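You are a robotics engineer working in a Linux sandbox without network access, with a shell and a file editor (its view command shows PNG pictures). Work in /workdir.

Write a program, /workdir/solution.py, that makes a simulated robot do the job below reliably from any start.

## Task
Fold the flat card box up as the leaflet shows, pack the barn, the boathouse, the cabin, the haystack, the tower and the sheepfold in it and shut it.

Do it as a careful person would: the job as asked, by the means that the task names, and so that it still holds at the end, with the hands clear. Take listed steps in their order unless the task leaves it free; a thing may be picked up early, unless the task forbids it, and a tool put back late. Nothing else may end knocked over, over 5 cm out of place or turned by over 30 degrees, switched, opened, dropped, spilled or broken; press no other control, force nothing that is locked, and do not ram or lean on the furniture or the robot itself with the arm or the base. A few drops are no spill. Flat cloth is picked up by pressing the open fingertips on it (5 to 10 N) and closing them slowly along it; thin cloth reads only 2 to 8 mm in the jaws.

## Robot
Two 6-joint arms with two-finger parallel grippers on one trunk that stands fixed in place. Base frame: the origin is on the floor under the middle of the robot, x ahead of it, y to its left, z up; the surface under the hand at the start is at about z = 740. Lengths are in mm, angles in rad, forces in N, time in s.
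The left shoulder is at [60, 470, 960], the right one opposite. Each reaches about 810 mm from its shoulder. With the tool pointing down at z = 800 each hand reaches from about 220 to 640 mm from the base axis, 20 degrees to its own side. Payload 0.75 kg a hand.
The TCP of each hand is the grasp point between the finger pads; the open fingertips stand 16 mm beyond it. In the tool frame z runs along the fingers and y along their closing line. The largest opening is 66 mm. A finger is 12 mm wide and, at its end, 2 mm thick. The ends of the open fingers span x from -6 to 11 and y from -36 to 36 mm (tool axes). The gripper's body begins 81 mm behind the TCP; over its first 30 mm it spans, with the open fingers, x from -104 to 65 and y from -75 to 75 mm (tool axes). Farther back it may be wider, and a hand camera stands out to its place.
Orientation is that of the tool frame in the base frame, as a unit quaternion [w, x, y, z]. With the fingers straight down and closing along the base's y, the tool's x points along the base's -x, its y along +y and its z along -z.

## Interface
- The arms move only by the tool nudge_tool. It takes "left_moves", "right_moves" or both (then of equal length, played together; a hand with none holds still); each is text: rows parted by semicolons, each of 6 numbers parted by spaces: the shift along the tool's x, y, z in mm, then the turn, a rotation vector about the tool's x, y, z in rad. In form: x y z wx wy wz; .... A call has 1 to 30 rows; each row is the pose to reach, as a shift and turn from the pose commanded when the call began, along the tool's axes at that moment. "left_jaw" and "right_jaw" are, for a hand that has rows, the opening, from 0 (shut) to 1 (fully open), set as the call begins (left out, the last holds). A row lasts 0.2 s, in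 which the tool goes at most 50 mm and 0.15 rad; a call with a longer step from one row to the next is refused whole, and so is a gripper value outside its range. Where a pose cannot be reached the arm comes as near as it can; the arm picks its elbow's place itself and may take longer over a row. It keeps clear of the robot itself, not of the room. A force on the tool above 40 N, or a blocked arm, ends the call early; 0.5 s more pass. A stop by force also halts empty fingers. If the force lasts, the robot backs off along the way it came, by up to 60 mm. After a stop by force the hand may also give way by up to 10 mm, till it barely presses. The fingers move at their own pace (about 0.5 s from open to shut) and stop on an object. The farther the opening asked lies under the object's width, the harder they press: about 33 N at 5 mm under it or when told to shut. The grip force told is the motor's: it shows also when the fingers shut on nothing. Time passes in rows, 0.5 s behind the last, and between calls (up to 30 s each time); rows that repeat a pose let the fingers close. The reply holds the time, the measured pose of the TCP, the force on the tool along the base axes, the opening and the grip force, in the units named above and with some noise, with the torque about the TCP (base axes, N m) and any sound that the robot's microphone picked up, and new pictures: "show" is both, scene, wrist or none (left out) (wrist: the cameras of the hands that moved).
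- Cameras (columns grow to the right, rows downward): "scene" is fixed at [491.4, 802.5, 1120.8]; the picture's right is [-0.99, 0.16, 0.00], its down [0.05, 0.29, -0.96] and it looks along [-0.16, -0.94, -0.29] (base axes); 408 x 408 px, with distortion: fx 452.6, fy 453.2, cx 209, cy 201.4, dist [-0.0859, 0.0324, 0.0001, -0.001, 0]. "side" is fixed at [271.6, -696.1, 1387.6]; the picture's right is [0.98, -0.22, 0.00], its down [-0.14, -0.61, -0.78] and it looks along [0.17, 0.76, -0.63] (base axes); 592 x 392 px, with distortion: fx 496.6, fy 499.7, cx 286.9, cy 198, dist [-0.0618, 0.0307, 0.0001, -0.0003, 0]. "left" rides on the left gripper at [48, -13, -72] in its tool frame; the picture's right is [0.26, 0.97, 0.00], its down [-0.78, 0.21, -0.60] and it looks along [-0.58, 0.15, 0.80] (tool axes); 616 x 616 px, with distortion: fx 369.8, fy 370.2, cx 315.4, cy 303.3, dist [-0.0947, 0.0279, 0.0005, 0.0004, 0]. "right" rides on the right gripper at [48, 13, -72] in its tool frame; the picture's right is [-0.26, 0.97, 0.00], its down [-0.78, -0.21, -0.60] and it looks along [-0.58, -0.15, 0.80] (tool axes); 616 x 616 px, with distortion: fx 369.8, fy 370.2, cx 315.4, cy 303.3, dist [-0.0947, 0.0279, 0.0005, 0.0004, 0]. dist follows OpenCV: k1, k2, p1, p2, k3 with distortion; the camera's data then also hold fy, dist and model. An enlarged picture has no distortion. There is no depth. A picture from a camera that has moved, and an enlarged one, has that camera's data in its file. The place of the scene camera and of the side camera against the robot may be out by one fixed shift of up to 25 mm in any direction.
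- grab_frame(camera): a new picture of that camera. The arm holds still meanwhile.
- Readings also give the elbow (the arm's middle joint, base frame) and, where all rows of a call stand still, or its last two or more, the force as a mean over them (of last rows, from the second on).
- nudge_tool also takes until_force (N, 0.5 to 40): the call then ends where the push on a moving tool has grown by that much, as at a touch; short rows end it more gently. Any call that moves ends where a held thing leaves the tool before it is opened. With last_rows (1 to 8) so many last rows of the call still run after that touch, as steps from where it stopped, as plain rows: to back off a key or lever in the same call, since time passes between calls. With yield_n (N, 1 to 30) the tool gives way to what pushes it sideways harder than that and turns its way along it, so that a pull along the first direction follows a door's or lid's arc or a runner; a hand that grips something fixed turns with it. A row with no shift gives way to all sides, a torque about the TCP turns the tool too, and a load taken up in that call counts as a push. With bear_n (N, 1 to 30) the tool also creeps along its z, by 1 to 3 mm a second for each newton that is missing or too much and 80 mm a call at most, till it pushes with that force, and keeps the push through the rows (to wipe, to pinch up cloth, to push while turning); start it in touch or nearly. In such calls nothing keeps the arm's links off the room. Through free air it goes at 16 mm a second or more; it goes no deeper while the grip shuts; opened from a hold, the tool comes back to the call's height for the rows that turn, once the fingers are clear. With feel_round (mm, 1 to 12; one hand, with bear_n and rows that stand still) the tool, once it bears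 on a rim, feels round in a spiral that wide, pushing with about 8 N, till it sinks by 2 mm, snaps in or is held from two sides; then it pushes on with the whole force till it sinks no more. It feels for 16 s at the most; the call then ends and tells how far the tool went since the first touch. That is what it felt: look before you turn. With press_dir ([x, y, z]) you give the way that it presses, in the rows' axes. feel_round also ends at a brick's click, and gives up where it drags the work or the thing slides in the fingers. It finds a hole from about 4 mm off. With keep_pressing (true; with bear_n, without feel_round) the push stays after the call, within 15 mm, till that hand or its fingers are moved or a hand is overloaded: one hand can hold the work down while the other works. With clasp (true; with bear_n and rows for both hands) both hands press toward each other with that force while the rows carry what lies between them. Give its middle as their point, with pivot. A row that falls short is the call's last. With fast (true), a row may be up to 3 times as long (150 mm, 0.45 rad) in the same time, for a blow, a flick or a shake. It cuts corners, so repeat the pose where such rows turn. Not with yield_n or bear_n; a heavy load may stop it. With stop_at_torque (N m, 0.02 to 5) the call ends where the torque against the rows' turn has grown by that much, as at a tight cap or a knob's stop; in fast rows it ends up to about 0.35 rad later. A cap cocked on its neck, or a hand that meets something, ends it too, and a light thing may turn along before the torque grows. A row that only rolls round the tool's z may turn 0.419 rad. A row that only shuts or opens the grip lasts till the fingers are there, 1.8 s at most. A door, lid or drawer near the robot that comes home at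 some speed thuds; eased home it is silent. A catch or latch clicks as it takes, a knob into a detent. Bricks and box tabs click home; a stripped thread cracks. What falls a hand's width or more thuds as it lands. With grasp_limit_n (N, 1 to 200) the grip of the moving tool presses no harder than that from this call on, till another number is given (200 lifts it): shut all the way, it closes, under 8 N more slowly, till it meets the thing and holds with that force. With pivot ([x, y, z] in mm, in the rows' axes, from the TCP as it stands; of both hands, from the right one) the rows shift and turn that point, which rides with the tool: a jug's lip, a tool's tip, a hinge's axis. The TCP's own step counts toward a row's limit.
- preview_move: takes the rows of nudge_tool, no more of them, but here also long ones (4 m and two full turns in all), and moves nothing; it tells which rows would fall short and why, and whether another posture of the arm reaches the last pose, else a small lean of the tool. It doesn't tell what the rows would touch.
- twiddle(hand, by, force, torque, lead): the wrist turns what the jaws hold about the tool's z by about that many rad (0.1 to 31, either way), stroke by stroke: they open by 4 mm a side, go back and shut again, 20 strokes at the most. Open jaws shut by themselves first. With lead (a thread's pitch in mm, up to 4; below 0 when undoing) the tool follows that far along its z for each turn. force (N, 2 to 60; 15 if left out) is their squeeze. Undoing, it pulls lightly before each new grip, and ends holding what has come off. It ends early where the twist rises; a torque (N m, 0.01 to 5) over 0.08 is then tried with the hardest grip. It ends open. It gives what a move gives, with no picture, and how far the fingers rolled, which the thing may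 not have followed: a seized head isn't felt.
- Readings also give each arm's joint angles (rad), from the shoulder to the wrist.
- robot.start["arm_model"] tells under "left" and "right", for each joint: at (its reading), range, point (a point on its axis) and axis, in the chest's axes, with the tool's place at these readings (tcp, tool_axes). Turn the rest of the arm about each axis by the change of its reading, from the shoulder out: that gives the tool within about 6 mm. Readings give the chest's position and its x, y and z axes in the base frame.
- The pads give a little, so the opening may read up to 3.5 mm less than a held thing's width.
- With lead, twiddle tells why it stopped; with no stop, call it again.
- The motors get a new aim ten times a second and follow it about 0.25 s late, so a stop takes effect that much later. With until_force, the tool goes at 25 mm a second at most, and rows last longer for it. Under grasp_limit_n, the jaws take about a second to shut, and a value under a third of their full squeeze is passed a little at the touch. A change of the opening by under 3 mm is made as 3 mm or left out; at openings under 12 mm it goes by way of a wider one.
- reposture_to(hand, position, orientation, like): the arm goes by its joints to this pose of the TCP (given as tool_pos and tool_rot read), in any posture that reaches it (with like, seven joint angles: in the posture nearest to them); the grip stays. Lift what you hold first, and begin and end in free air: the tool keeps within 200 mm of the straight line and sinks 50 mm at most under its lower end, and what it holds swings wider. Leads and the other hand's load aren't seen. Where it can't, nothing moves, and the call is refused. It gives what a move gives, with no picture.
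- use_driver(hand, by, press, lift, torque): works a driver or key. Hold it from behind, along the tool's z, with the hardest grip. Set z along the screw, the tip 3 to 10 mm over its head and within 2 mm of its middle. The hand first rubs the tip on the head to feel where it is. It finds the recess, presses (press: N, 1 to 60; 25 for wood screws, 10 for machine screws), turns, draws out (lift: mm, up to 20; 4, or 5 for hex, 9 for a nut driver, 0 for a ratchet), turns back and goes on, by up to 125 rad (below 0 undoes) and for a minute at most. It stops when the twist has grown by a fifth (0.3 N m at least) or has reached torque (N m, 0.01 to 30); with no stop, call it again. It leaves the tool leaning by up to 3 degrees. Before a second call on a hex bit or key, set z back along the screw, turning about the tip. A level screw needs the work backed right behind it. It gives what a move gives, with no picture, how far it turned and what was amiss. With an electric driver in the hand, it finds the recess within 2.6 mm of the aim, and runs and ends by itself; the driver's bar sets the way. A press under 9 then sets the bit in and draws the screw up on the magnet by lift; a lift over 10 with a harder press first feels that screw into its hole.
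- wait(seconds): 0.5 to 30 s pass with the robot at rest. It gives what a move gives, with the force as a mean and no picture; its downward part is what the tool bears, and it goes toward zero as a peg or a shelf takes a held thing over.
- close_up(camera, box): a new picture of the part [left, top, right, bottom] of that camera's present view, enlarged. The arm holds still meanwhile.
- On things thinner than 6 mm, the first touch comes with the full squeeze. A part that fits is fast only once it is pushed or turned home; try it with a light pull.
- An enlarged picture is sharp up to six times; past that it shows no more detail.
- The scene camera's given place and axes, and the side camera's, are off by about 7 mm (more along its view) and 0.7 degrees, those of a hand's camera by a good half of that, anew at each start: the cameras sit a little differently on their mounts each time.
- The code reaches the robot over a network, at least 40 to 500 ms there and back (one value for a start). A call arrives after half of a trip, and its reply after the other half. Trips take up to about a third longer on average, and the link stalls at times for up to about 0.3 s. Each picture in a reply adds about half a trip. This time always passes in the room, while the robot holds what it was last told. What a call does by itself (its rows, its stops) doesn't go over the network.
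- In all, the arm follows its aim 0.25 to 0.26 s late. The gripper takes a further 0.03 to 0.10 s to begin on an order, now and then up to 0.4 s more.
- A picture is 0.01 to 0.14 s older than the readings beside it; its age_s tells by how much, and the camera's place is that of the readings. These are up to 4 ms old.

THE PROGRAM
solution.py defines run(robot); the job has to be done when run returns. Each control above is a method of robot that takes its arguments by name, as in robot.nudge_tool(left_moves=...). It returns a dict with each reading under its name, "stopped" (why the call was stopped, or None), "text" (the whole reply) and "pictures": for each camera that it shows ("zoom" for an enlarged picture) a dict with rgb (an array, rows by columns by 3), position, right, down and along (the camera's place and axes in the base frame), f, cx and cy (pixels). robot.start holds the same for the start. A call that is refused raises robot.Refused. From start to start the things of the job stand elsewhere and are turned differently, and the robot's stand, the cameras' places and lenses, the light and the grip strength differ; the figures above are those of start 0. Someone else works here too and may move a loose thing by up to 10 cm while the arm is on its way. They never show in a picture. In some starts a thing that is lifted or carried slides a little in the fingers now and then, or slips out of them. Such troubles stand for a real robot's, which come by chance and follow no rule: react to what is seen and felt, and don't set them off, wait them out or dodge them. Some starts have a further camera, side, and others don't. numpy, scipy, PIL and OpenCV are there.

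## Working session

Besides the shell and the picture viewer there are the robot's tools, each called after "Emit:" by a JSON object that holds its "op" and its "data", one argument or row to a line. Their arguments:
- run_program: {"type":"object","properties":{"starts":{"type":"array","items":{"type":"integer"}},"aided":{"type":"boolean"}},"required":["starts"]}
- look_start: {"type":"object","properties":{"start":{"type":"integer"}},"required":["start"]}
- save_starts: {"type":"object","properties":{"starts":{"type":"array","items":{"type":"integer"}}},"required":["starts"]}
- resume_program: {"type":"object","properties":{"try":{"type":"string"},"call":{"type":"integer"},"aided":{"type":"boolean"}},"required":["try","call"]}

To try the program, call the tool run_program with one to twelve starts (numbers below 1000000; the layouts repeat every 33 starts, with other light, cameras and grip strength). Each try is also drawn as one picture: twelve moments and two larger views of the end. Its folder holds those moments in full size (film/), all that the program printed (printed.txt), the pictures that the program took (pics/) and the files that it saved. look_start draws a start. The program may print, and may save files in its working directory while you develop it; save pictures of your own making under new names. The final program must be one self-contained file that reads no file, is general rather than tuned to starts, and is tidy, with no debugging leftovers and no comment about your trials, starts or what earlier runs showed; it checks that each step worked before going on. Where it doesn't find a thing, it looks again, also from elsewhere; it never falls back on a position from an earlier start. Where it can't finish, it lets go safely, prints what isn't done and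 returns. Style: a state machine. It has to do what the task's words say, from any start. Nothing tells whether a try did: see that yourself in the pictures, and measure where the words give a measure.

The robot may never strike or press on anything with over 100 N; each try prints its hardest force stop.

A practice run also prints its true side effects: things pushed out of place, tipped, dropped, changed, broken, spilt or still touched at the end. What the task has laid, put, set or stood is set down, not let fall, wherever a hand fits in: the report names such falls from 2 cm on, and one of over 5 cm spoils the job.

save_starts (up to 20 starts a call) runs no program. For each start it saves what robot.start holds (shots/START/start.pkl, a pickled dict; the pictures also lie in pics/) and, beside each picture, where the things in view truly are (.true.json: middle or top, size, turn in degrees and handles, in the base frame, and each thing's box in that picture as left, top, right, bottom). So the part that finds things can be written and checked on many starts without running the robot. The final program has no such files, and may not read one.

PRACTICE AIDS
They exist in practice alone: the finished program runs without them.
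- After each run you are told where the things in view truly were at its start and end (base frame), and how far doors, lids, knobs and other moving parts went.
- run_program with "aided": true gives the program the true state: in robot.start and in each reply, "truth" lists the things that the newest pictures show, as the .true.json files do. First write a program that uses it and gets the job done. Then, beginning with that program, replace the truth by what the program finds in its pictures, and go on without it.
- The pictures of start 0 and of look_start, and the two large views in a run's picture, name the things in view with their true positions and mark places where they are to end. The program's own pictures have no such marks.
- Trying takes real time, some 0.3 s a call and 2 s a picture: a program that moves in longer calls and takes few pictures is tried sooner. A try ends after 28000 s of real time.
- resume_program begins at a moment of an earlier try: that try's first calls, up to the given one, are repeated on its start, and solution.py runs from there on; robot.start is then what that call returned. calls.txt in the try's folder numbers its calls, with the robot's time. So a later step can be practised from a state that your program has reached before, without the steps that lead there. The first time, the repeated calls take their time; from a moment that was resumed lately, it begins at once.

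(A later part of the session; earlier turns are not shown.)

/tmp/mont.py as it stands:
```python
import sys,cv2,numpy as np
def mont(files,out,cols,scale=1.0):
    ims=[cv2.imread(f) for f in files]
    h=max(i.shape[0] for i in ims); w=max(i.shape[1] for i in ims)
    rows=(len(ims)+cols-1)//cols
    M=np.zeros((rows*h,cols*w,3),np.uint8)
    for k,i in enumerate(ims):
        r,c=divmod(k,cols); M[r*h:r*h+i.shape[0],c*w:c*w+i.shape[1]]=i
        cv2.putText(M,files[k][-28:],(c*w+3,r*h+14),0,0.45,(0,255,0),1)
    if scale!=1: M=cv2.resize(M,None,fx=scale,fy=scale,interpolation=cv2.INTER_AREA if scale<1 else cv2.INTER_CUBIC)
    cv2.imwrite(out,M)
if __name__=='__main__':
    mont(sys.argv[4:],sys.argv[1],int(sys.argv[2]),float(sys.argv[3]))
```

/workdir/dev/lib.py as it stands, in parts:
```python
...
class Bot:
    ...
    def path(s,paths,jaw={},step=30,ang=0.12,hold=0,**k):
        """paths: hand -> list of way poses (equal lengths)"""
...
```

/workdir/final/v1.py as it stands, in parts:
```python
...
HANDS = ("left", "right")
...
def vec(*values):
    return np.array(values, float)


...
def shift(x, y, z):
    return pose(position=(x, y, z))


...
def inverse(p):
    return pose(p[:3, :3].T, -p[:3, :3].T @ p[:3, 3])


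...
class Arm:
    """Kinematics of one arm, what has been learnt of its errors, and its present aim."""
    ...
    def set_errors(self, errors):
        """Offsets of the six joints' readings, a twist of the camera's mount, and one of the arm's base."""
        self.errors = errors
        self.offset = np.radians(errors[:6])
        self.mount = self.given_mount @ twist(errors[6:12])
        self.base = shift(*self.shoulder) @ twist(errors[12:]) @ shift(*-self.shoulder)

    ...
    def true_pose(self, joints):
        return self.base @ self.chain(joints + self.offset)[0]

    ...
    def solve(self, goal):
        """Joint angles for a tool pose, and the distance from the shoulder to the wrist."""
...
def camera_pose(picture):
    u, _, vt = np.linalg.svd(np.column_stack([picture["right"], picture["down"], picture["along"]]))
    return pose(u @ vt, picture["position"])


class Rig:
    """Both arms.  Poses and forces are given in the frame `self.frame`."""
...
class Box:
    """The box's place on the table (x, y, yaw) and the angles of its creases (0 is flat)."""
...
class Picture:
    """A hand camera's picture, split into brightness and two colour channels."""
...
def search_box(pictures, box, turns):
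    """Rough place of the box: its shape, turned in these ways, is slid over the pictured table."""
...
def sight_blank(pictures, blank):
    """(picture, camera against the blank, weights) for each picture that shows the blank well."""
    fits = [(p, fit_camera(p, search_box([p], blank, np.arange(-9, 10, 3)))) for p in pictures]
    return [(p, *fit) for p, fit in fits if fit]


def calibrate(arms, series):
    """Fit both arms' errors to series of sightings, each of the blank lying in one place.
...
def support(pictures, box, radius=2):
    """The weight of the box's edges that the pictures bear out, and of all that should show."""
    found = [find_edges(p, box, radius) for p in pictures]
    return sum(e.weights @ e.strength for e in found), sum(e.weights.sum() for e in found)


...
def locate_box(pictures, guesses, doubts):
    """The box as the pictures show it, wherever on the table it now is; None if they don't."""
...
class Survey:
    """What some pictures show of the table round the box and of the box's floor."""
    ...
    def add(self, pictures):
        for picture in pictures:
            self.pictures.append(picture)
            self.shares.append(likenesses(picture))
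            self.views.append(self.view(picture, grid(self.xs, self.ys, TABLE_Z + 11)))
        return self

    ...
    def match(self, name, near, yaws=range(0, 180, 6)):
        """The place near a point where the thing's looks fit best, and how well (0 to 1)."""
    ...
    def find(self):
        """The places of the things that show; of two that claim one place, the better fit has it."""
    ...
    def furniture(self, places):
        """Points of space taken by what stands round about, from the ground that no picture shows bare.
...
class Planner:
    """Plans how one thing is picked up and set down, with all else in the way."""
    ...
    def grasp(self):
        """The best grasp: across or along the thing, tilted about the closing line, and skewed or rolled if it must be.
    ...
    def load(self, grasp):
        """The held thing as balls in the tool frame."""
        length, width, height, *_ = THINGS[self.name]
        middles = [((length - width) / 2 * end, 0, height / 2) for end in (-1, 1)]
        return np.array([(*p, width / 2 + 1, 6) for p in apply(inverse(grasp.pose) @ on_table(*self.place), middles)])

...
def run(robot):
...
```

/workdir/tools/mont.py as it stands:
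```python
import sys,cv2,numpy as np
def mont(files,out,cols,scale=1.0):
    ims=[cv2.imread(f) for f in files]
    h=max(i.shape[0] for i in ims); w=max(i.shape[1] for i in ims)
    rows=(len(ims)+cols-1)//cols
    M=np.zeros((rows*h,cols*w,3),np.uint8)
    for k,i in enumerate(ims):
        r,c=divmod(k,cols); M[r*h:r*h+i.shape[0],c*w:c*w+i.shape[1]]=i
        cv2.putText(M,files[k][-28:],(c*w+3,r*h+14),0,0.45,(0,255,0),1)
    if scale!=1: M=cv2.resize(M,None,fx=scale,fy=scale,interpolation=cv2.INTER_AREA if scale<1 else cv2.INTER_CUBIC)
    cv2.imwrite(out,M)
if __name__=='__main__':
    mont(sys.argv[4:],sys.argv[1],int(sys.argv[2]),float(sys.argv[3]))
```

Emit:
{"op": "run_program", "data": {
  "starts": [105,107,113,118,119,122]
}}

```text
start 105: the program ran to its end; ended at 1252 s after 555 calls; force stops 0; side effects: none; picture: runs/074_start105/film.png
truly, at the start (base frame, mm): flat card box middle [333.0, -61.0, 741.0], turned 27.0 degrees; barn middle [543.0, 73.0, 752.0], turned -24.0 degrees; flat card box inside top [332.0, -59.0, 743.0], turned 27.0 degrees; boathouse middle [501.0, 170.0, 752.0], turned 17.0 degrees; cabin middle [490.0, 59.0, 751.0], turned -171.0 degrees; haystack middle [552.0, -81.0, 752.0], turned 175.0 degrees; tower middle [491.0, -265.0, 751.0], turned 136.0 degrees; sheepfold middle [585.0, -24.0, 748.0], turned 29.0 degrees; flat card box inner wall middle [403.0, -201.0, 741.0], turned to 0.0 degrees (shut 90.0, open 0.0); flat card box wall top middle [391.0, -176.0, 741.0], turned to -0.0 degrees (shut 90.0, open 0.0); flat card box front wall middle [378.0, -151.0, 741.0], turned to -0.0 degrees (shut 90.0, open 0.0); flat card box left front ear middle [284.0, -200.0, 741.0], turned to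 -0.0 degrees (shut 90.0, open 0.0); flat card box right lid wing middle [328.0, 161.0, 741.0], turned to 0.0 degrees (shut 90.0, open 0.0); flat card box right back ear middle [382.0, 77.0, 741.0], turned to 0.0 degrees (shut 90.0, open 0.0); flat card box right front ear middle [474.0, -104.0, 741.0], turned to -0.0 degrees (shut 90.0, open 0.0); flat card box lid middle [244.0, 116.0, 741.0], turned to -0.0 degrees (shut 90.0, open 0.0)
truly, at the end (base frame, mm): flat card box middle [383.0, -69.0, 741.0], turned 2.0 degrees; barn middle [337.0, -41.0, 755.0], turned -6.0 degrees; flat card box inside top [383.0, -67.0, 743.0], turned 2.0 degrees; boathouse middle [431.0, -91.0, 755.0], turned 30.0 degrees; cabin middle [391.0, -89.0, 754.0], turned -77.0 degrees; haystack middle [383.0, -41.0, 755.0], turned 154.0 degrees; tower middle [431.0, -34.0, 754.0], turned -157.0 degrees; sheepfold middle [340.0, -95.0, 751.0], turned -144.0 degrees; flat card box wall top middle [385.0, -142.0, 790.0], turned to 91.4 degrees (shut 90.0, open 0.0); flat card box lid flap middle [385.0, -134.0, 769.0], turned to 86.7 degrees (shut 90.0, open 0.0); flat card box front wall middle [385.0, -146.0, 766.0], turned to 89.4 degrees (shut 90.0, open 0.0); flat card box inner wall middle [385.0, -138.0, 766.0], turned to 87.7 degrees (shut 90.0, open 0.0); flat card box left front ear middle [333.0, -144.0, 766.0], turned to 89.6 degrees (shut 90.0, open 0.0); flat card box lid middle [383.0, -62.0, 790.0], turned to 92.9 degrees (shut 90.0, open 0.0); flat card box right front ear middle [438.0, -140.0, 766.0], turned to 89.6 degrees (shut 90.0, open 0.0); flat card box back wall middle [381.0, 9.0, 766.0], turned to 87.5 degrees (shut 90.0, open 0.0)
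truly, parts that move: flat card box inner wall turns from 90 (shut) to 0 (open) degrees: 0 at the start, 0 to 110.6 on the way, 87.7 at the end; flat card box wall top turns from 90 (shut) to 0 (open) degrees: -0 at the start, -0 to 98.2 on the way, 91.4 at the end; flat card box front wall turns from 90 (shut) to 0 (open) degrees: -0 at the start, -0.4 to 90.5 on the way, 89.4 at the end; flat card box left front ear turns from 90 (shut) to 0 (open) degrees: -0 at the start, -67.3 to 144.8 on the way, 89.6 at the end; flat card box right lid wing turns from 90 (shut) to 0 (open) degrees: 0 at the start, 0 to 160.5 on the way, 94.2 at the end; flat card box right back ear turns from 90 (shut) to 0 (open) degrees: 0 at the start, -78.4 to 156.7 on the way, 89.4 at the end; flat card box right front ear turns from 90 (shut) to 0 (open) degrees: -0 at the start, -78.5 to 148.6 on the way, 89.6 at the end; flat card box lid turns from 90 (shut) to 0 (open) degrees: -0 at the start, -4.3 to 92.9 on the way, 92.9 at the end
The box is folded, packed and shut.

start 107: the program ran to its end; ended at 977 s after 442 calls; force stops 0; side effects: none; picture: runs/074_start107/film.png
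truly, at the start (base frame, mm): flat card box middle [335.0, -37.0, 741.0], turned 7.0 degrees; barn middle [565.0, 193.0, 752.0], turned 120.0 degrees; flat card box inside top [335.0, -35.0, 743.0], turned 7.0 degrees; boathouse middle [544.0, -40.0, 752.0], turned 168.0 degrees; cabin middle [512.0, 164.0, 751.0], turned -117.0 degrees; haystack middle [524.0, -97.0, 752.0], turned -172.0 degrees; tower middle [583.0, -223.0, 751.0], turned -106.0 degrees; sheepfold middle [499.0, -224.0, 748.0], turned 126.0 degrees; flat card box back wall middle [323.0, 64.0, 741.0], turned to -0.0 degrees (shut 90.0, open 0.0); flat card box lid middle [312.0, 159.0, 741.0], turned to 0.0 degrees (shut 90.0, open 0.0); flat card box right back ear middle [428.0, 76.0, 741.0], turned to 0.0 degrees (shut 90.0, open 0.0); flat card box right lid wing middle [406.0, 173.0, 741.0], turned to 0.0 degrees (shut 90.0, open 0.0); flat card box left back ear middle [218.0, 50.0, 741.0], turned to 0.0 degrees (shut 90.0, open 0.0); flat card box left lid wing middle [216.0, 151.0, 741.0], turned to 0.0 degrees (shut 90.0, open 0.0); flat card box right side middle [440.0, -24.0, 741.0], turned to -0.0 degrees (shut 90.0, open 0.0); flat card box inner wall middle [354.0, -192.0, 741.0], turned to 0.0 degrees (shut 90.0, open 0.0)
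truly, at the end (base frame, mm): flat card box middle [387.0, -44.0, 741.0], turned 0.0 degrees; barn middle [342.0, -13.0, 755.0], turned -15.0 degrees; flat card box inside top [387.0, -42.0, 743.0], turned 0.0 degrees; boathouse middle [388.0, -66.0, 755.0], turned -56.0 degrees; cabin middle [385.0, -14.0, 754.0], turned 10.0 degrees; haystack middle [428.0, -16.0, 755.0], turned -158.0 degrees; tower middle [342.0, -66.0, 754.0], turned 179.0 degrees; sheepfold middle [433.0, -67.0, 751.0], turned 157.0 degrees; flat card box wall top middle [387.0, -117.0, 790.0], turned to 92.9 degrees (shut 90.0, open 0.0); flat card box lid flap middle [387.0, -109.0, 770.0], turned to 86.8 degrees (shut 90.0, open 0.0); flat card box front wall middle [387.0, -121.0, 766.0], turned to 89.4 degrees (shut 90.0, open 0.0); flat card box inner wall middle [387.0, -113.0, 766.0], turned to 86.2 degrees (shut 90.0, open 0.0); flat card box left front ear middle [335.0, -117.0, 766.0], turned to 89.6 degrees (shut 90.0, open 0.0); flat card box lid middle [387.0, -37.0, 790.0], turned to 92.8 degrees (shut 90.0, open 0.0); flat card box right front ear middle [439.0, -117.0, 766.0], turned to 89.6 degrees (shut 90.0, open 0.0); flat card box back wall middle [387.0, 34.0, 766.0], turned to 87.4 degrees (shut 90.0, open 0.0)
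truly, parts that move: flat card box back wall turns from 90 (shut) to 0 (open) degrees: -0 at the start, -0.7 to 90.6 on the way, 87.4 at the end; flat card box lid turns from 90 (shut) to 0 (open) degrees: 0 at the start, -4.2 to 92.8 on the way, 92.8 at the end; flat card box right back ear turns from 90 (shut) to 0 (open) degrees: 0 at the start, -75.2 to 157.4 on the way, 89.5 at the end; flat card box right lid wing turns from 90 (shut) to 0 (open) degrees: 0 at the start, 0 to 158.4 on the way, 92.9 at the end; flat card box left back ear turns from 90 (shut) to 0 (open) degrees: 0 at the start, -73.2 to 155.7 on the way, 89.4 at the end; flat card box left lid wing turns from 90 (shut) to 0 (open) degrees: 0 at the start, 0 to 159.6 on the way, 94.8 at the end; flat card box right side turns from 90 (shut) to 0 (open) degrees: -0 at the start, -0 to 159.9 on the way, 90.4 at the end; flat card box inner wall turns from 90 (shut) to 0 (open) degrees: 0 at the start, 0 to 108.6 on the way, 86.2 at the end
The box is folded, packed and shut.

start 113: the program ran to its end; ended at 1055 s after 436 calls; force stops 0; side effects: none; picture: runs/074_start113/film.png
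truly, at the start (base frame, mm): flat card box middle [310.0, 17.0, 741.0], turned 33.0 degrees; barn middle [425.0, 215.0, 752.0], turned -53.0 degrees; flat card box inside top [309.0, 19.0, 743.0], turned 33.0 degrees; boathouse middle [564.0, -40.0, 752.0], turned -83.0 degrees; cabin middle [494.0, 41.0, 751.0], turned -38.0 degrees; haystack middle [442.0, -177.0, 752.0], turned 74.0 degrees; tower middle [489.0, 151.0, 751.0], turned 150.0 degrees; sheepfold middle [516.0, -142.0, 748.0], turned -53.0 degrees; flat card box wall top middle [380.0, -91.0, 741.0], turned to -0.0 degrees (shut 90.0, open 0.0); flat card box front wall middle [365.0, -68.0, 741.0], turned to -0.0 degrees (shut 90.0, open 0.0); flat card box inner wall middle [395.0, -114.0, 741.0], turned to -0.0 degrees (shut 90.0, open 0.0); flat card box left front ear middle [277.0, -126.0, 741.0], turned to -0.0 degrees (shut 90.0, open 0.0); flat card box left side middle [221.0, -40.0, 741.0], turned to -0.0 degrees (shut 90.0, open 0.0); flat card box right front ear middle [455.0, -11.0, 741.0], turned to -0.0 degrees (shut 90.0, open 0.0); flat card box right back ear middle [344.0, 160.0, 741.0], turned to 0.0 degrees (shut 90.0, open 0.0); flat card box back wall middle [255.0, 102.0, 741.0], turned to -0.0 degrees (shut 90.0, open 0.0)
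truly, at the end (base frame, mm): flat card box middle [390.0, -57.0, 741.0], turned 0.0 degrees; barn middle [430.0, -25.0, 755.0], turned 4.0 degrees; flat card box inside top [390.0, -55.0, 743.0], turned 0.0 degrees; boathouse middle [390.0, -76.0, 755.0], turned -114.0 degrees; cabin middle [343.0, -24.0, 754.0], turned 10.0 degrees; haystack middle [347.0, -80.0, 755.0], turned 7.0 degrees; tower middle [385.0, -23.0, 754.0], turned -112.0 degrees; sheepfold middle [434.0, -79.0, 751.0], turned -24.0 degrees; flat card box wall top middle [390.0, -131.0, 790.0], turned to 93.0 degrees (shut 90.0, open 0.0); flat card box lid flap middle [390.0, -122.0, 770.0], turned to 86.8 degrees (shut 90.0, open 0.0); flat card box left front ear middle [338.0, -131.0, 766.0], turned to 89.6 degrees (shut 90.0, open 0.0); flat card box front wall middle [390.0, -134.0, 766.0], turned to 89.4 degrees (shut 90.0, open 0.0); flat card box inner wall middle [390.0, -127.0, 766.0], turned to 86.2 degrees (shut 90.0, open 0.0); flat card box lid middle [390.0, -50.0, 790.0], turned to 92.8 degrees (shut 90.0, open 0.0); flat card box right front ear middle [443.0, -130.0, 766.0], turned to 89.6 degrees (shut 90.0, open 0.0); flat card box left lid wing middle [314.0, -53.0, 772.0], turned to 94.0 degrees (shut 90.0, open 0.0)
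truly, parts that move: flat card box wall top turns from 90 (shut) to 0 (open) degrees: -0 at the start, -0 to 98.3 on the way, 93 at the end; flat card box front wall turns from 90 (shut) to 0 (open) degrees: -0 at the start, -0.6 to 90.6 on the way, 89.4 at the end; flat card box inner wall turns from 90 (shut) to 0 (open) degrees: -0 at the start, -0 to 109.6 on the way, 86.2 at the end; flat card box left front ear turns from 90 (shut) to 0 (open) degrees: -0 at the start, -74.2 to 147.2 on the way, 89.6 at the end; flat card box left side turns from 90 (shut) to 0 (open) degrees: -0 at the start, -0 to 159.5 on the way, 90 at the end; flat card box right front ear turns from 90 (shut) to 0 (open) degrees: -0 at the start, -78.7 to 147.2 on the way, 89.6 at the end; flat card box right back ear turns from 90 (shut) to 0 (open) degrees: 0 at the start, -78.7 to 153.3 on the way, 89.4 at the end; flat card box back wall turns from 90 (shut) to 0 (open) degrees: -0 at the start, -0.9 to 90.5 on the way, 87.5 at the end
The box is folded, packed and shut.

start 118: the program ran to its end; ended at 967 s after 432 calls; force stops 0; side effects: none; picture: runs/074_start118/film.png
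truly, at the start (base frame, mm): flat card box middle [369.0, -51.0, 741.0], turned 2.0 degrees; barn middle [539.0, -30.0, 752.0], turned 32.0 degrees; flat card box inside top [369.0, -49.0, 743.0], turned 2.0 degrees; boathouse middle [575.0, 189.0, 752.0], turned -65.0 degrees; cabin middle [493.0, -311.0, 751.0], turned 58.0 degrees; haystack middle [578.0, 83.0, 752.0], turned -3.0 degrees; tower middle [577.0, -117.0, 751.0], turned 35.0 degrees; sheepfold middle [568.0, 29.0, 748.0], turned -149.0 degrees; flat card box inner wall middle [373.0, -207.0, 741.0], turned to 0.0 degrees (shut 90.0, open 0.0); flat card box wall top middle [373.0, -180.0, 741.0], turned to -0.0 degrees (shut 90.0, open 0.0); flat card box front wall middle [372.0, -152.0, 741.0], turned to -0.0 degrees (shut 90.0, open 0.0); flat card box left front ear middle [266.0, -156.0, 741.0], turned to -0.0 degrees (shut 90.0, open 0.0); flat card box right front ear middle [478.0, -150.0, 741.0], turned to -0.0 degrees (shut 90.0, open 0.0); flat card box left side middle [263.0, -54.0, 741.0], turned to -0.0 degrees (shut 90.0, open 0.0); flat card box right side middle [475.0, -48.0, 741.0], turned to -0.0 degrees (shut 90.0, open 0.0); green lead middle [323.0, -408.0, 742.0]
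truly, at the end (base frame, mm): flat card box middle [386.0, -62.0, 741.0], turned 0.0 degrees; barn middle [429.0, -87.0, 755.0], turned -45.0 degrees; flat card box inside top [386.0, -61.0, 743.0], turned 0.0 degrees; boathouse middle [343.0, -32.0, 755.0], turned 144.0 degrees; cabin middle [340.0, -84.0, 754.0], turned 27.0 degrees; haystack middle [384.0, -82.0, 755.0], turned -2.0 degrees; tower middle [427.0, -34.0, 754.0], turned 32.0 degrees; sheepfold middle [383.0, -33.0, 751.0], turned -106.0 degrees; flat card box wall top middle [385.0, -136.0, 790.0], turned to 92.9 degrees (shut 90.0, open 0.0); flat card box lid flap middle [385.0, -128.0, 769.0], turned to 86.7 degrees (shut 90.0, open 0.0); flat card box front wall middle [385.0, -139.0, 766.0], turned to 89.4 degrees (shut 90.0, open 0.0); flat card box inner wall middle [385.0, -132.0, 766.0], turned to 86.3 degrees (shut 90.0, open 0.0); flat card box left front ear middle [333.0, -135.0, 766.0], turned to 89.6 degrees (shut 90.0, open 0.0); flat card box lid middle [386.0, -55.0, 790.0], turned to 92.9 degrees (shut 90.0, open 0.0); flat card box right front ear middle [437.0, -136.0, 766.0], turned to 89.6 degrees (shut 90.0, open 0.0); flat card box back wall middle [386.0, 15.0, 766.0], turned to 87.4 degrees (shut 90.0, open 0.0)
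truly, parts that move: flat card box inner wall turns from 90 (shut) to 0 (open) degrees: 0 at the start, 0 to 110.6 on the way, 86.3 at the end; flat card box wall top turns from 90 (shut) to 0 (open) degrees: -0 at the start, -0 to 98.3 on the way, 92.9 at the end; flat card box front wall turns from 90 (shut) to 0 (open) degrees: -0 at the start, -0.6 to 90.5 on the way, 89.4 at the end; flat card box left front ear turns from 90 (shut) to 0 (open) degrees: -0 at the start, -74.7 to 143.9 on the way, 89.6 at the end; flat card box right front ear turns from 90 (shut) to 0 (open) degrees: -0 at the start, -78.9 to 146.2 on the way, 89.6 at the end; flat card box left side turns from 90 (shut) to 0 (open) degrees: -0 at the start, -0 to 159.7 on the way, 90 at the end; flat card box right side turns from 90 (shut) to 0 (open) degrees: -0 at the start, -0 to 161.2 on the way, 90 at the end; flat card box left lid wing turns from 90 (shut) to 0 (open) degrees: 0 at the start, 0 to 155.7 on the way, 92.3 at the end
The box is folded, packed and shut.

start 119: the program ran to its end; ended at 985 s after 434 calls; force stops 0; side effects: none; picture: runs/074_start119/film.png
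truly, at the start (base frame, mm): flat card box middle [358.0, -140.0, 741.0], turned 21.0 degrees; barn middle [578.0, 159.0, 752.0], turned 157.0 degrees; flat card box inside top [358.0, -139.0, 743.0], turned 21.0 degrees; boathouse middle [516.0, -31.0, 752.0], turned -108.0 degrees; cabin middle [422.0, 150.0, 751.0], turned -37.0 degrees; haystack middle [554.0, 65.0, 752.0], turned -42.0 degrees; tower middle [591.0, -197.0, 751.0], turned 159.0 degrees; sheepfold middle [535.0, -268.0, 748.0], turned 170.0 degrees; flat card box front wall middle [395.0, -234.0, 741.0], turned to -0.0 degrees (shut 90.0, open 0.0); flat card box wall top middle [405.0, -260.0, 741.0], turned to -0.0 degrees (shut 90.0, open 0.0); flat card box inner wall middle [415.0, -286.0, 741.0], turned to 0.0 degrees (shut 90.0, open 0.0); flat card box left front ear middle [297.0, -274.0, 741.0], turned to -0.0 degrees (shut 90.0, open 0.0); flat card box left side middle [259.0, -179.0, 741.0], turned to -0.0 degrees (shut 90.0, open 0.0); flat card box right front ear middle [494.0, -197.0, 741.0], turned to -0.0 degrees (shut 90.0, open 0.0); flat card box right side middle [457.0, -101.0, 741.0], turned to -0.0 degrees (shut 90.0, open 0.0); flat card box back wall middle [321.0, -46.0, 741.0], turned to -0.0 degrees (shut 90.0, open 0.0)
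truly, at the end (base frame, mm): flat card box middle [391.0, -75.0, 741.0], turned -1.0 degrees; barn middle [350.0, -41.0, 755.0], turned -175.0 degrees; flat card box inside top [391.0, -74.0, 743.0], turned -1.0 degrees; boathouse middle [391.0, -99.0, 755.0], turned -114.0 degrees; cabin middle [348.0, -94.0, 754.0], turned -120.0 degrees; haystack middle [390.0, -43.0, 755.0], turned -42.0 degrees; tower middle [432.0, -47.0, 754.0], turned -169.0 degrees; sheepfold middle [438.0, -101.0, 751.0], turned 155.0 degrees; flat card box wall top middle [390.0, -149.0, 790.0], turned to 92.8 degrees (shut 90.0, open 0.0); flat card box lid flap middle [390.0, -141.0, 769.0], turned to 86.7 degrees (shut 90.0, open 0.0); flat card box front wall middle [390.0, -152.0, 766.0], turned to 89.4 degrees (shut 90.0, open 0.0); flat card box inner wall middle [390.0, -145.0, 766.0], turned to 86.4 degrees (shut 90.0, open 0.0); flat card box left front ear middle [338.0, -148.0, 766.0], turned to 89.6 degrees (shut 90.0, open 0.0); flat card box lid middle [391.0, -68.0, 790.0], turned to 93.0 degrees (shut 90.0, open 0.0); flat card box right front ear middle [443.0, -149.0, 766.0], turned to 89.6 degrees (shut 90.0, open 0.0); flat card box left lid wing middle [315.0, -70.0, 771.0], turned to 92.7 degrees (shut 90.0, open 0.0)
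truly, parts that move: flat card box front wall turns from 90 (shut) to 0 (open) degrees: -0 at the start, -0.4 to 90.5 on the way, 89.4 at the end; flat card box wall top turns from 90 (shut) to 0 (open) degrees: -0 at the start, -0 to 98.3 on the way, 92.8 at the end; flat card box inner wall turns from 90 (shut) to 0 (open) degrees: 0 at the start, 0 to 110.1 on the way, 86.4 at the end; flat card box left front ear turns from 90 (shut) to 0 (open) degrees: -0 at the start, -73.2 to 146.8 on the way, 89.6 at the end; flat card box left side turns from 90 (shut) to 0 (open) degrees: -0 at the start, -0 to 159.2 on the way, 90 at the end; flat card box right front ear turns from 90 (shut) to 0 (open) degrees: -0 at the start, -78.9 to 146.1 on the way, 89.6 at the end; flat card box right side turns from 90 (shut) to 0 (open) degrees: -0 at the start, -0 to 161.2 on the way, 89.8 at the end; flat card box back wall turns from 90 (shut) to 0 (open) degrees: -0 at the start, -0.7 to 90.5 on the way, 87.5 at the end
The box is folded, packed and shut.

start 122: the program ran to its end; ended at 1001 s after 426 calls; force stops 0; side effects: none; picture: runs/074_start122/film.png
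truly, at the start (base frame, mm): flat card box middle [281.0, -33.0, 741.0], turned 0.0 degrees; barn middle [510.0, -43.0, 752.0], turned -31.0 degrees; flat card box inside top [281.0, -32.0, 743.0], turned 0.0 degrees; boathouse middle [458.0, 100.0, 752.0], turned -176.0 degrees; cabin middle [441.0, 159.0, 751.0], turned 112.0 degrees; haystack middle [536.0, 26.0, 752.0], turned 59.0 degrees; tower middle [502.0, -128.0, 751.0], turned -133.0 degrees; sheepfold middle [417.0, -232.0, 748.0], turned 82.0 degrees; flat card box right front ear middle [386.0, -136.0, 741.0], turned to -0.0 degrees (shut 90.0, open 0.0); flat card box inner wall middle [280.0, -190.0, 741.0], turned to 0.0 degrees (shut 90.0, open 0.0); flat card box wall top middle [280.0, -162.0, 741.0], turned to -0.0 degrees (shut 90.0, open 0.0); flat card box front wall middle [280.0, -135.0, 741.0], turned to -0.0 degrees (shut 90.0, open 0.0); flat card box right side middle [387.0, -34.0, 741.0], turned to -0.0 degrees (shut 90.0, open 0.0); flat card box lid middle [282.0, 164.0, 741.0], turned to 0.0 degrees (shut 90.0, open 0.0); flat card box right lid wing middle [378.0, 166.0, 741.0], turned to 0.0 degrees (shut 90.0, open 0.0); green lead middle [323.0, -358.0, 742.0]
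truly, at the end (base frame, mm): flat card box middle [381.0, -57.0, 741.0], turned -1.0 degrees; barn middle [338.0, -26.0, 755.0], turned 45.0 degrees; flat card box inside top [381.0, -55.0, 743.0], turned -1.0 degrees; boathouse middle [381.0, -24.0, 755.0], turned -46.0 degrees; cabin middle [380.0, -73.0, 754.0], turned 89.0 degrees; haystack middle [424.0, -77.0, 755.0], turned 43.0 degrees; tower middle [423.0, -30.0, 754.0], turned -148.0 degrees; sheepfold middle [335.0, -80.0, 751.0], turned -55.0 degrees; flat card box wall top middle [380.0, -131.0, 790.0], turned to 92.6 degrees (shut 90.0, open 0.0); flat card box lid flap middle [380.0, -122.0, 770.0], turned to 86.8 degrees (shut 90.0, open 0.0); flat card box front wall middle [380.0, -134.0, 766.0], turned to 89.4 degrees (shut 90.0, open 0.0); flat card box inner wall middle [380.0, -127.0, 766.0], turned to 86.6 degrees (shut 90.0, open 0.0); flat card box left front ear middle [328.0, -130.0, 766.0], turned to 89.6 degrees (shut 90.0, open 0.0); flat card box lid middle [381.0, -50.0, 790.0], turned to 92.9 degrees (shut 90.0, open 0.0); flat card box right front ear middle [432.0, -131.0, 766.0], turned to 89.6 degrees (shut 90.0, open 0.0); flat card box back wall middle [382.0, 21.0, 766.0], turned to 87.4 degrees (shut 90.0, open 0.0)
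truly, parts that move: flat card box right front ear turns from 90 (shut) to 0 (open) degrees: -0 at the start, -78.6 to 146.7 on the way, 89.6 at the end; flat card box inner wall turns from 90 (shut) to 0 (open) degrees: 0 at the start, 0 to 110.3 on the way, 86.6 at the end; flat card box wall top turns from 90 (shut) to 0 (open) degrees: -0 at the start, -0 to 98.3 on the way, 92.6 at the end; flat card box front wall turns from 90 (shut) to 0 (open) degrees: -0 at the start, -0.6 to 90.5 on the way, 89.4 at the end; flat card box right side turns from 90 (shut) to 0 (open) degrees: -0 at the start, -0 to 160.9 on the way, 90.3 at the end; flat card box lid turns from 90 (shut) to 0 (open) degrees: 0 at the start, -2.2 to 92.9 on the way, 92.9 at the end; flat card box right lid wing turns from 90 (shut) to 0 (open) degrees: 0 at the start, 0 to 158.5 on the way, 93.2 at the end; flat card box back wall turns from 90 (shut) to 0 (open) degrees: -0 at the start, -0.1 to 90.5 on the way, 87.4 at the end
The box is folded, packed and shut.
```

```bash
cd /workdir; ls runs/074_start105/film; for s in 105 107; do ls runs/074_start$s/pics | grep left.png | cut -c1-3 | tr '\n' ' '; echo; done
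```

```text
00_0s.png
01_48s.png
02_94s.png
03_152s.png
04_215s.png
05_307s.png
06_427s.png
07_585s.png
08_760s.png
09_941s.png
10_1102s.png
11_1252s.png
000 002 005 007 018 020 023 025 028 032 036 051 084 096 128 140 158 177 199 227 241 243 252 254 266 268 293 295 318 320 331 333 340 343 345 347 349 359 369 379 389 394 400 410 421 431 436 440 451 463 465 467 469 472 474 476 478 488 498 508 518 527 538 547 557 567 577 585 587 613 
000 002 005 007 018 020 023 025 028 032 036 070 083 095 127 139 157 176 198 226 240 242 251 253 265 267 293 295 318 320 331 333 340 343 345 347 349 359 369 378 389 398 409 414 419 430 435 440 451 461 471 494 
```

View /workdir/runs/074_start105/film.png

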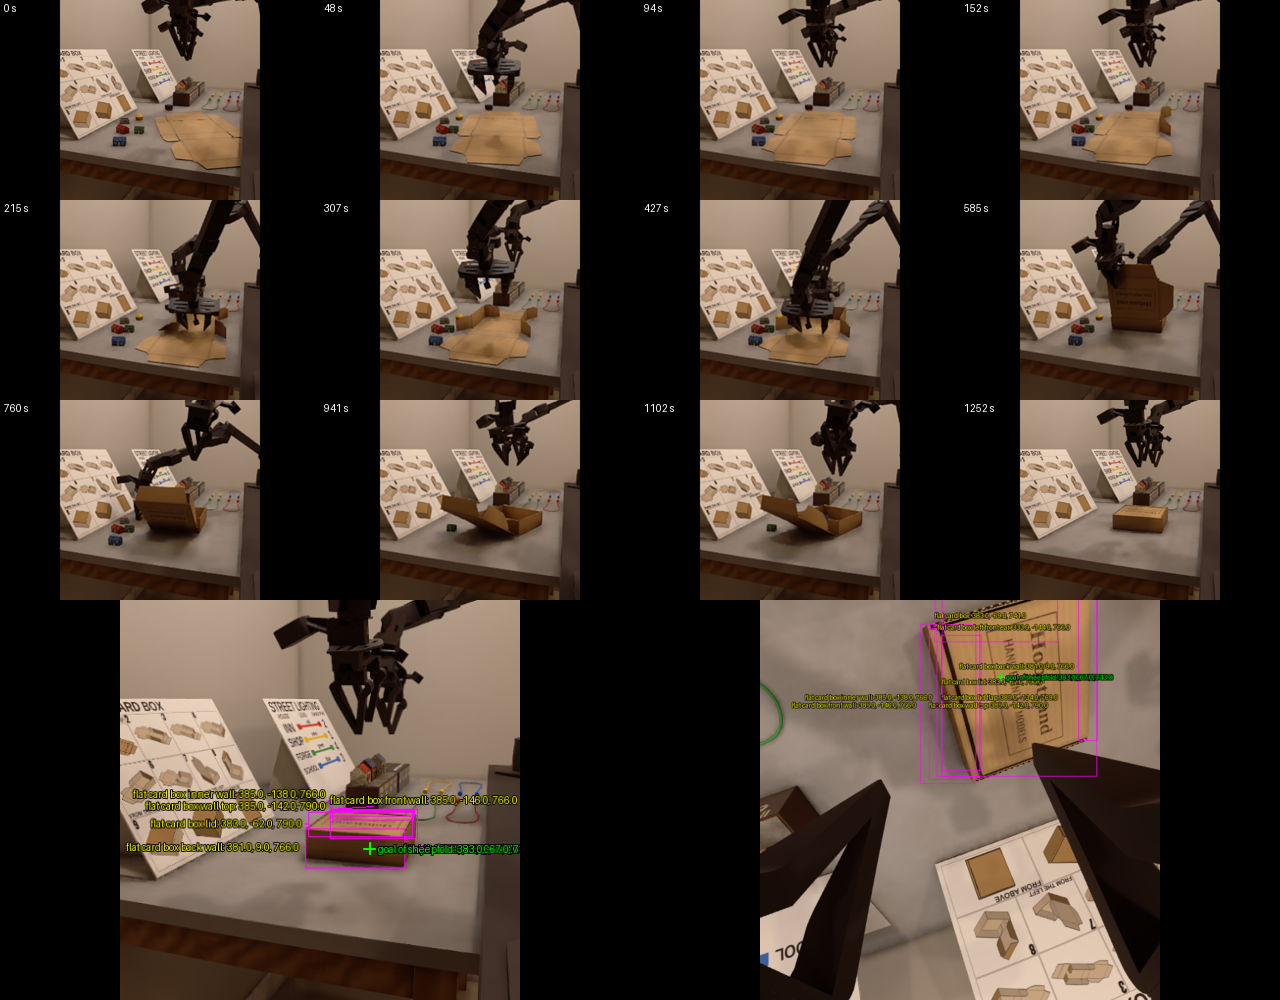

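```bash
cd /workdir/runs/074_start105; ls pics | grep png | awk -F_ '$1>=420' | tr '\n' ' '; echo; cat printed.txt; cd pics; python3 - <<'EOF'
import json,glob
for f in sorted(glob.glob('*.json')):
    if int(f[:3])>=430:
        d=json.load(open(f)); print(f[:-5],[round(x) for x in d['position']],[round(x,2) for x in d['along']],end=' | ')
EOF
```

```text
421_left.png 421_right.png 431_left.png 431_right.png 436_left.png 440_left.png 440_right.png 451_left.png 451_right.png 456_right.png 463_left.png 463_right.png 465_left.png 465_right.png 467_left.png 467_right.png 469_left.png 469_right.png 472_left.png 472_right.png 474_left.png 474_right.png 476_left.png 476_right.png 478_left.png 478_right.png 484_right.png 488_left.png 488_right.png 498_left.png 498_right.png 503_right.png 508_left.png 508_right.png 518_left.png 518_right.png 523_right.png 527_left.png 527_right.png 538_left.png 538_right.png 543_right.png 547_left.png 547_right.png 557_left.png 557_right.png 562_right.png 567_left.png 567_right.png 577_left.png 577_right.png 585_left.png 587_left.png 613_left.png 613_right.png 
The box is folded, packed and shut.
431_left [314, 75, 1050] [0.57, 0.01, -0.82] | 431_right [322, -185, 1033] [0.58, 0.05, -0.81] | 436_left [476, 116, 894] [0.75, -0.15, -0.64] | 440_left [282, -86, 892] [0.78, 0.06, -0.62] | 440_right [217, -317, 1050] [0.76, 0.18, -0.63] | 451_left [313, 75, 1048] [0.57, -0.0, -0.82] | 451_right [323, -185, 1037] [0.58, 0.06, -0.81] | 456_right [475, -78, 846] [0.37, 0.91, -0.19] | 463_left [313, 76, 1050] [0.57, 0.01, -0.82] | 463_right [322, -185, 1033] [0.58, 0.05, -0.81] | 465_left [409, 143, 1028] [0.77, -0.27, -0.57] | 465_right [268, -213, 1031] [0.75, -0.35, -0.57] | 467_left [471, 212, 1068] [0.52, -0.21, -0.83] | 467_right [240, -262, 1090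] [0.52, -0.25, -0.82] | 469_left [554, 247, 1019] [-0.17, -0.76, -0.63] | 469_right [269, -74, 1031] [0.53, -0.21, -0.82] | 472_left [297, 14, 1048] [0.53, -0.22, -0.82] | 472_right [360, -413, 1007] [0.59, 0.59, -0.55] | 474_left [504, 377, 986] [-0.22, -0.91, -0.36] | 474_right [185, -347, 1006] [0.41, 0.73, -0.55] | 476_left [546, 256, 995] [-0.28, -0.86, -0.43] | 476_right [274, -460, 1024] [0.56, 0.54, -0.62] | 478_left [418, 279, 1002] [-0.3, -0.81, -0.51] | 478_right [391, -354, 984] [0.54, 0.75, -0.38] | 484_right [398, -71, 913] [-0.38, 0.56, -0.73] | 488_left [212, 272, 1066] [0.75, -0.13, -0.65] | 488_right [354, -148, 900] [0.29, 0.63, -0.72] | 498_left [337, 101, 1048] [0.52, -0.22, -0.82] | 498_right [243, -144, 1035] [0.54, -0.17, -0.82] | 503_right [331, -82, 901] [0.26, 0.74, -0.61] | 508_left [212, 272, 1065] [0.74, -0.13, -0.66] | 508_right [312, -132, 893] [-0.09, 0.78, -0.62] | 518_left [337, 100, 1050] [0.52, -0.22, -0.82] | 518_right [243, -145, 1035] [0.55, -0.17, -0.82] | 523_right [284, -11, 924] [0.4, -0.21, -0.89] | 527_left [213, 272, 1066] [0.75, -0.13, -0.65] | 527_right [289, -4, 915] [0.39, -0.21, -0.89] | 538_left [338, 100, 1050] [0.52, -0.23, -0.83] | 538_right [241, -143, 1036] [0.55, -0.17, -0.82] | 543_right [335, -53, 903] [0.63, 0.43, -0.64] | 547_left [211, 272, 1067] [0.75, -0.13, -0.65] | 547_right [299, -16, 897] [0.74, -0.13, -0.66] | 557_left [339, 102, 1048] [0.52, -0.23, -0.82] | 557_right [243, -144, 1034] [0.54, -0.17, -0.82] | 562_right [538, -40, 903] [-0.28, 0.2, -0.94] | 567_left [212, 271, 1066] [0.74, -0.12, -0.66] | 567_right [355, -57, 911] [-0.04, -0.31, -0.95] | 577_left [337, 99, 1050] [0.52, -0.22, -0.82] | 577_right [242, -144, 1034] [0.55, -0.17, -0.82] | 585_left [305, 84, 1048] [0.57, -0.0, -0.82] | 587_left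 [215, 105, 1038] [0.76, -0.31, -0.57] | 613_left [307, 80, 1049] [0.57, 0.01, -0.82] | 613_right [316, -182, 1033] [0.58, 0.06, -0.81] | 
```

```bash
cd /workdir/runs/074_start105/pics; python3 /workdir/tools/mont.py /workdir/v/m.png 3 0.62 451_left.png 451_right.png 456_right.png 463_left.png 463_right.png 577_left.png; grep -n "" ../calls.txt | sed -n 395,425p | awk '{printf "%s:%s ", $1,$2}'
```

```text
395:395:896.1 396:396:896.9 397:397:897.6 398:398:899.4 399:399:900.2 400:400:904.1 401:401:904.9 402:402:907.9 403:403:909.6 404:404:910.4 405:405:913.8 406:406:917.1 407:407:919.1 408:408:919.9 409:409:920.9 410:410:923.9 411:411:924.7 412:412:928.0 413:413:928.8 414:414:931.5 415:415:932.3 416:416:936.0 417:417:936.8 418:418:940.6 419:419:941.4 420:420:958.4 421:421:959.2 422:422:961.8 423:423:962.5 424:424:965.2 425:425:966.0 
```

View /workdir/v/m.png

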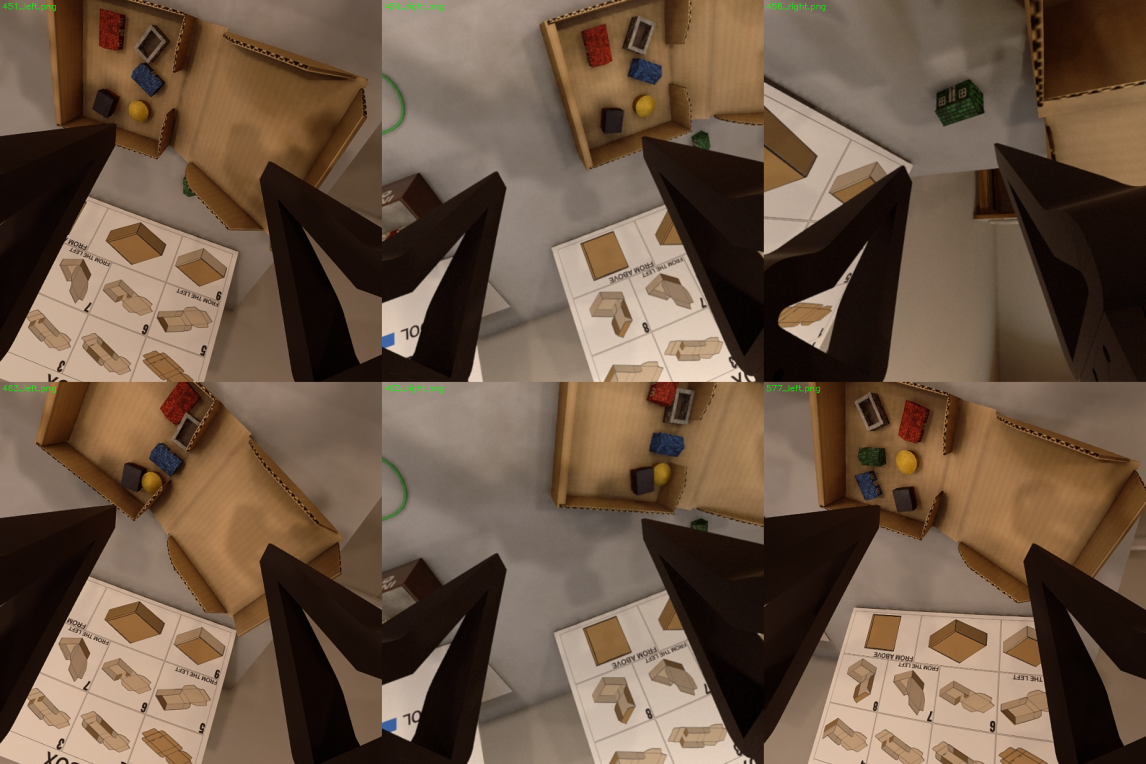

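Emit:
{"op": "save_starts", "data": {
  "starts": [105]
}}

```text
shots/105: start.pkl, pics/000_scene.true.json, pics/000_right.true.json, pics/000_left.true.json, pics/000_side.true.json
```

```bash
cd /workdir; cat runs/074_start105/pics/451_left.json | head -c 700; echo; cat tools/xtra.py; cat tools/off.py; cat tools/clear.py | head -40
```

```text
{"position": [312.6, 74.6, 1047.8], "right": [-0.2691, 0.9448, -0.1871], "down": [0.7773, 0.3277, 0.5371], "along": [0.5687, -0.001, -0.8225], "f": 369.8, "cx": 315.4, "cy": 303.3, "fy": 370.2, "dist": [-0.0947, 0.0279, 0.0005, 0.0004, 0], "model": "radial", "age_s": 0.114}
"""xtra.py glob [name] : re-run stored near / place matches, and draw them"""
import sys,glob,pickle; sys.path.insert(0,'/workdir/tools')
import looks as K, cv2, numpy as np
G=K.G; tiles=[]
def pic(d,arms):
    a=arms[d['hand']]; a.joints=d['joints']; return G['Picture'](dict(d['data'],rgb=cv2.imdecode(d['data']['rgb'],1)),a)
def each(pat):
    for r in sorted(glob.glob('/workdir/runs/%s/looks.pkl'%pat)):
        run=r.split('/')[-2]; D,arms=K.read(run)
        for e in D['extra']:
            if e['by']: yield run,e,arms
if __name__=='__main__':
  for run,e,arms in each(sys.argv[1]):
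    if e['by']!='pick' or (len(sys.argv)>2 and e['name'] not in sys.argv[2]): continue
    P=[pic(d,arms) for d in e['pics']]; S=G['Survey'](G['Box'](*e['box'])).add(P); pl,q=S.match(e['name'],e['near'],*e['yaws']); t=e['truth'][e['name']]
    print(run,e['name'],'q%.2f'%q,pl-[*t['centre'][:2],t['yaw']],e['near']-[*t['centre'][:2],t['yaw']])
    p=P[0]; u,v=p.project(np.r_[e['near'][:2],750]).astype(int); im=p.data['rgb'][...,::-1].copy(); L=G['likenesses'](p)[e['name']]; L=np.dstack([L*(255 if L.dtype!=np.uint8 else 1)]*3).astype(np.uint8)
    c=G['apply'](G['on_table'](*pl),G['corners_of'](e['name'])); cv2.polylines(L,[cv2.convexHull(p.project(c).astype(np.int32))],True,(0,0,255))
    tiles.append(np.vstack([cv2.getRectSubPix(x,(220,220),(float(u),float(v))) for x in (im,L)]))
  cv2.imwrite('/workdir/v/a.png',np.hstack(tiles[:7]))
def raw(f,arms):
    import json
    d=json.load(open(f[:-4]+'.json')); d['rgb']=cv2.imread(f)[...,::-1].copy(); a=arms[f[:-4].split('_')[-1]]
    a.joints=a.solve(G['camera_pose'](d)@G['inverse'](a.given_mount))[0]; return G['Picture'](d,a)
"""offline access to the final-style code"""
import sys,pickle,glob,time
import numpy as np
np.set_printoptions(precision=2,suppress=True,linewidth=220)
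def load(*parts):
    G={}
    exec(''.join(open(sorted(glob.glob('/workdir/fin/%s*.py'%p))[0]).read() for p in parts),G); return G
"""clearance model of the gripper (dev only)"""
import numpy as np
from scipy.spatial import cKDTree
def boxpts(x,y,z,d=9):
    g=[np.linspace(a,b,max(2,int((b-a)/d)+1)) for a,b in(x,y,z)]; P=np.stack(np.meshgrid(*g,indexing='ij'),-1); m=np.ones(P.shape[:3],bool); m[1:-1,1:-1,1:-1]=False
    return P[m]
BODY=np.vstack([boxpts((-35,25),(-78,78),(-105,-72)),boxpts((-32,32),(-35,35),(-215,-97)),boxpts((25,65),(-22,22),(-95,-66)),boxpts((-120,-60),(-30,30),(-135,-90)),boxpts((-60,-35),(-15,15),(-125,-100))])
def finger():
    P=[]
    for z in np.arange(17,-72,-4.):
        s=min(17-z,65)/65; x0,x1=-3.5-28.5*s,7+18*s; t=2+25*min(17-z,52)/52; u=min(17-z,52)*0.07
        P+=[(x,y,z) for x in np.linspace(x0,x1,5) for y in(u,t)]
    return np.array(P)
FING=finger()
def fingers(w): return np.vstack([(FING+[0,w/2,0]),(FING+[0,w/2,0])*[1,-1,1]])
def hand(A,w,pt):
    P=np.vstack([fingers(w),BODY])@A[:3,:3].T+A[:3,3]; el,wr=pt[2],pt[3]; ax=(wr-el)/300; a=np.cross(ax,[0,0,1.]); a/=np.linalg.norm(a); b=np.cross(ax,a)
    F=np.array([el+ax*s+28*(np.cos(t)*a+np.sin(t)*b) for s in np.arange(0,320,15) for t in np.arange(0,6.2,0.785)])
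    return np.vstack([P,F])
NF=2*len(FING)
def plate(P): return np.linalg.norm(np.stack([np.maximum(P[:,0]-180,0),np.maximum(np.maximum(P[:,2]-833,788-P[:,2]),0)],1),axis=1).min()
def between(P,Q): return cKDTree(P).query(Q)[0].min()
```

```bash
cd /workdir; cat > tools/rep.py <<'EOF'
"""rebuild the state of a FINAL-build run from its pics:  R=Rep('074_start105'); R.pics(451)"""
import sys,glob,json,pickle,os; sys.path.insert(0,'/workdir/tools')
import numpy as np, cv2, off
G=off.load('a_','b_','c_','d_','e_','f_','h_'); globals().update({k:v for k,v in G.items() if not k.startswith('__')})
class Rep:
    def __init__(s,run):
        s.dir='/workdir/runs/%s/pics/'%run; n=int(run.split('start')[1]); st=pickle.load(open('/workdir/shots/%d/start.pkl'%n,'rb'))
        s.arms={h:Arm(h,st) for h in HANDS}; s.nums=sorted({int(os.path.basename(f)[:3]) for f in glob.glob(s.dir+'*t.png')})[1:]
        s.rig=Rig.__new__(Rig); s.rig.arms=s.arms; s.rig.frame=np.eye(4); c='/tmp/rep_%s.pkl'%run
        P=s.pics(s.nums[0])
        if os.path.exists(c):
            for h,e in pickle.load(open(c,'rb')).items(): s.arms[h].set_errors(e)
            return
        blank=search_box(P,Box((350,0,0)),np.arange(-60,61,4)); S=[sight_blank(P+s.pics(*s.nums[1:3]),blank)]; calibrate(list(s.arms.values()),S)
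        P=s.pics(*s.nums[3:10]); S.append(sight_blank(P,search_box(P[:2],Box((390,-55,5)),np.arange(-40,41,4)))); print(calibrate(list(s.arms.values()),S)[1])
        pickle.dump({h:a.errors for h,a in s.arms.items()},open(c,'wb'))
    def pics(s,*ns):
        out=[]
        for n in ns:
            for h in HANDS:
                f=s.dir+'%03d_%s'%(n,h)
                if os.path.exists(f+'.png'):
                    d=json.load(open(f+'.json')); d['rgb']=cv2.imread(f+'.png')[...,::-1].copy(); a=s.arms[h]
                    a.joints=a.solve(camera_pose(d)@inverse(a.given_mount))[0]; out.append(Picture(d,a))
        return out
    def box(s,n,place=(383,-60,0)):
        b=Box(place,[0,90,90,89,89,90,90,90,92,87,41,1,95,95,60]); return locate_box(s.pics(n),[b],{})
EOF
cat > /tmp/t.py <<'EOF'
import sys; sys.path.insert(0,'/workdir/tools')
from rep import *
R=Rep('074_start105'); b=R.box(340); print(b.place,b.angles.round())
S=Survey(b).add(R.pics(340,343,345,347,349)); F=S.find(); print(F); fur=S.furniture(F)
for n in F:
    g=Planner(R.rig,b,fur,F,n).grasp(); print(n,g and (g.cost,g.hand,g.tilt,g.opening))
b=R.box(451); print(b.place); pl={'cabin':F['cabin']}
g=Planner(R.rig,b,fur,pl,'cabin').grasp(); print(g)
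p=R.pics(456); print(Survey(b).add(p).match('cabin',F['cabin'],F['cabin'][2]+vec(0,-4,4,-8,8)), p[0].arm.true_pose(p[0].joints)@shift(0,0,80), support(p,b,5))
b2=R.box(463); print(b2.place)
S=Survey(b2).add(R.pics(463,465,467,469,472,474,476,478)); print(S.find())
pickle.dump((b.place,b.angles,fur,F),open('/tmp/s105.pkl','wb'))
EOF
python3 /tmp/t.py
```

```text
[7, 7]
[387.41 -71.69   0.11] [ 0. 90. 91. 83. 83. 90. 92. 90. 93. 87. 39.  2. 95. 96. 60.]
{'haystack': array([551., -86.,   0.]), 'tower': array([ 488., -270.,  132.]), 'barn': array([559.,  70., 156.]), 'sheepfold': array([584., -29.,  30.]), 'boathouse': array([516., 164.,   0.]), 'cabin': array([526.,  53.,  12.])}
haystack (1.024, 'right', -16, 44)
tower (0.0, 'right', 0, 40.0)
barn (np.float64(11.753670809483468), 'left', 16, 54.0)
sheepfold (np.float64(6.147231604607606), 'right', -32, 40.0)
boathouse (4.024, 'left', 16, 50.0)
cabin (np.float64(35.4013272235365), 'right', -40, 40.9)
[387.5  -71.77   0.19]
Grasp(cost=np.float64(35.043753913290274), name='cabin', hand='right', pose=array([[ -0.01,  -0.98,   0.22, 523.84],
       [ -0.77,   0.15,   0.63,  48.66],
       [ -0.64,  -0.16,  -0.75, 764.07],
       [  0.  ,   0.  ,   0.  ,   1.  ]]), opening=40.9, tilt=-40)
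(array([521.,  55.,  12.]), 0.6814699769020081) [[ -0.01  -0.98   0.21 521.15]
 [ -0.77   0.14   0.63  49.33]
 [ -0.64  -0.16  -0.75 764.04]
 [  0.     0.     0.     1.  ]] (np.float64(67.56420069932938), np.float64(80.5))
[350.36 -65.68 -22.84]
{'barn': array([316.,  -9., 150.]), 'boathouse': array([379., -13.,  66.]), 'sheepfold': array([342.,   6., 162.]), 'cabin': array([522.,  39.,   0.]), 'tower': array([414., -51., 174.]), 'haystack': array([414., -25.,   0.])}
```

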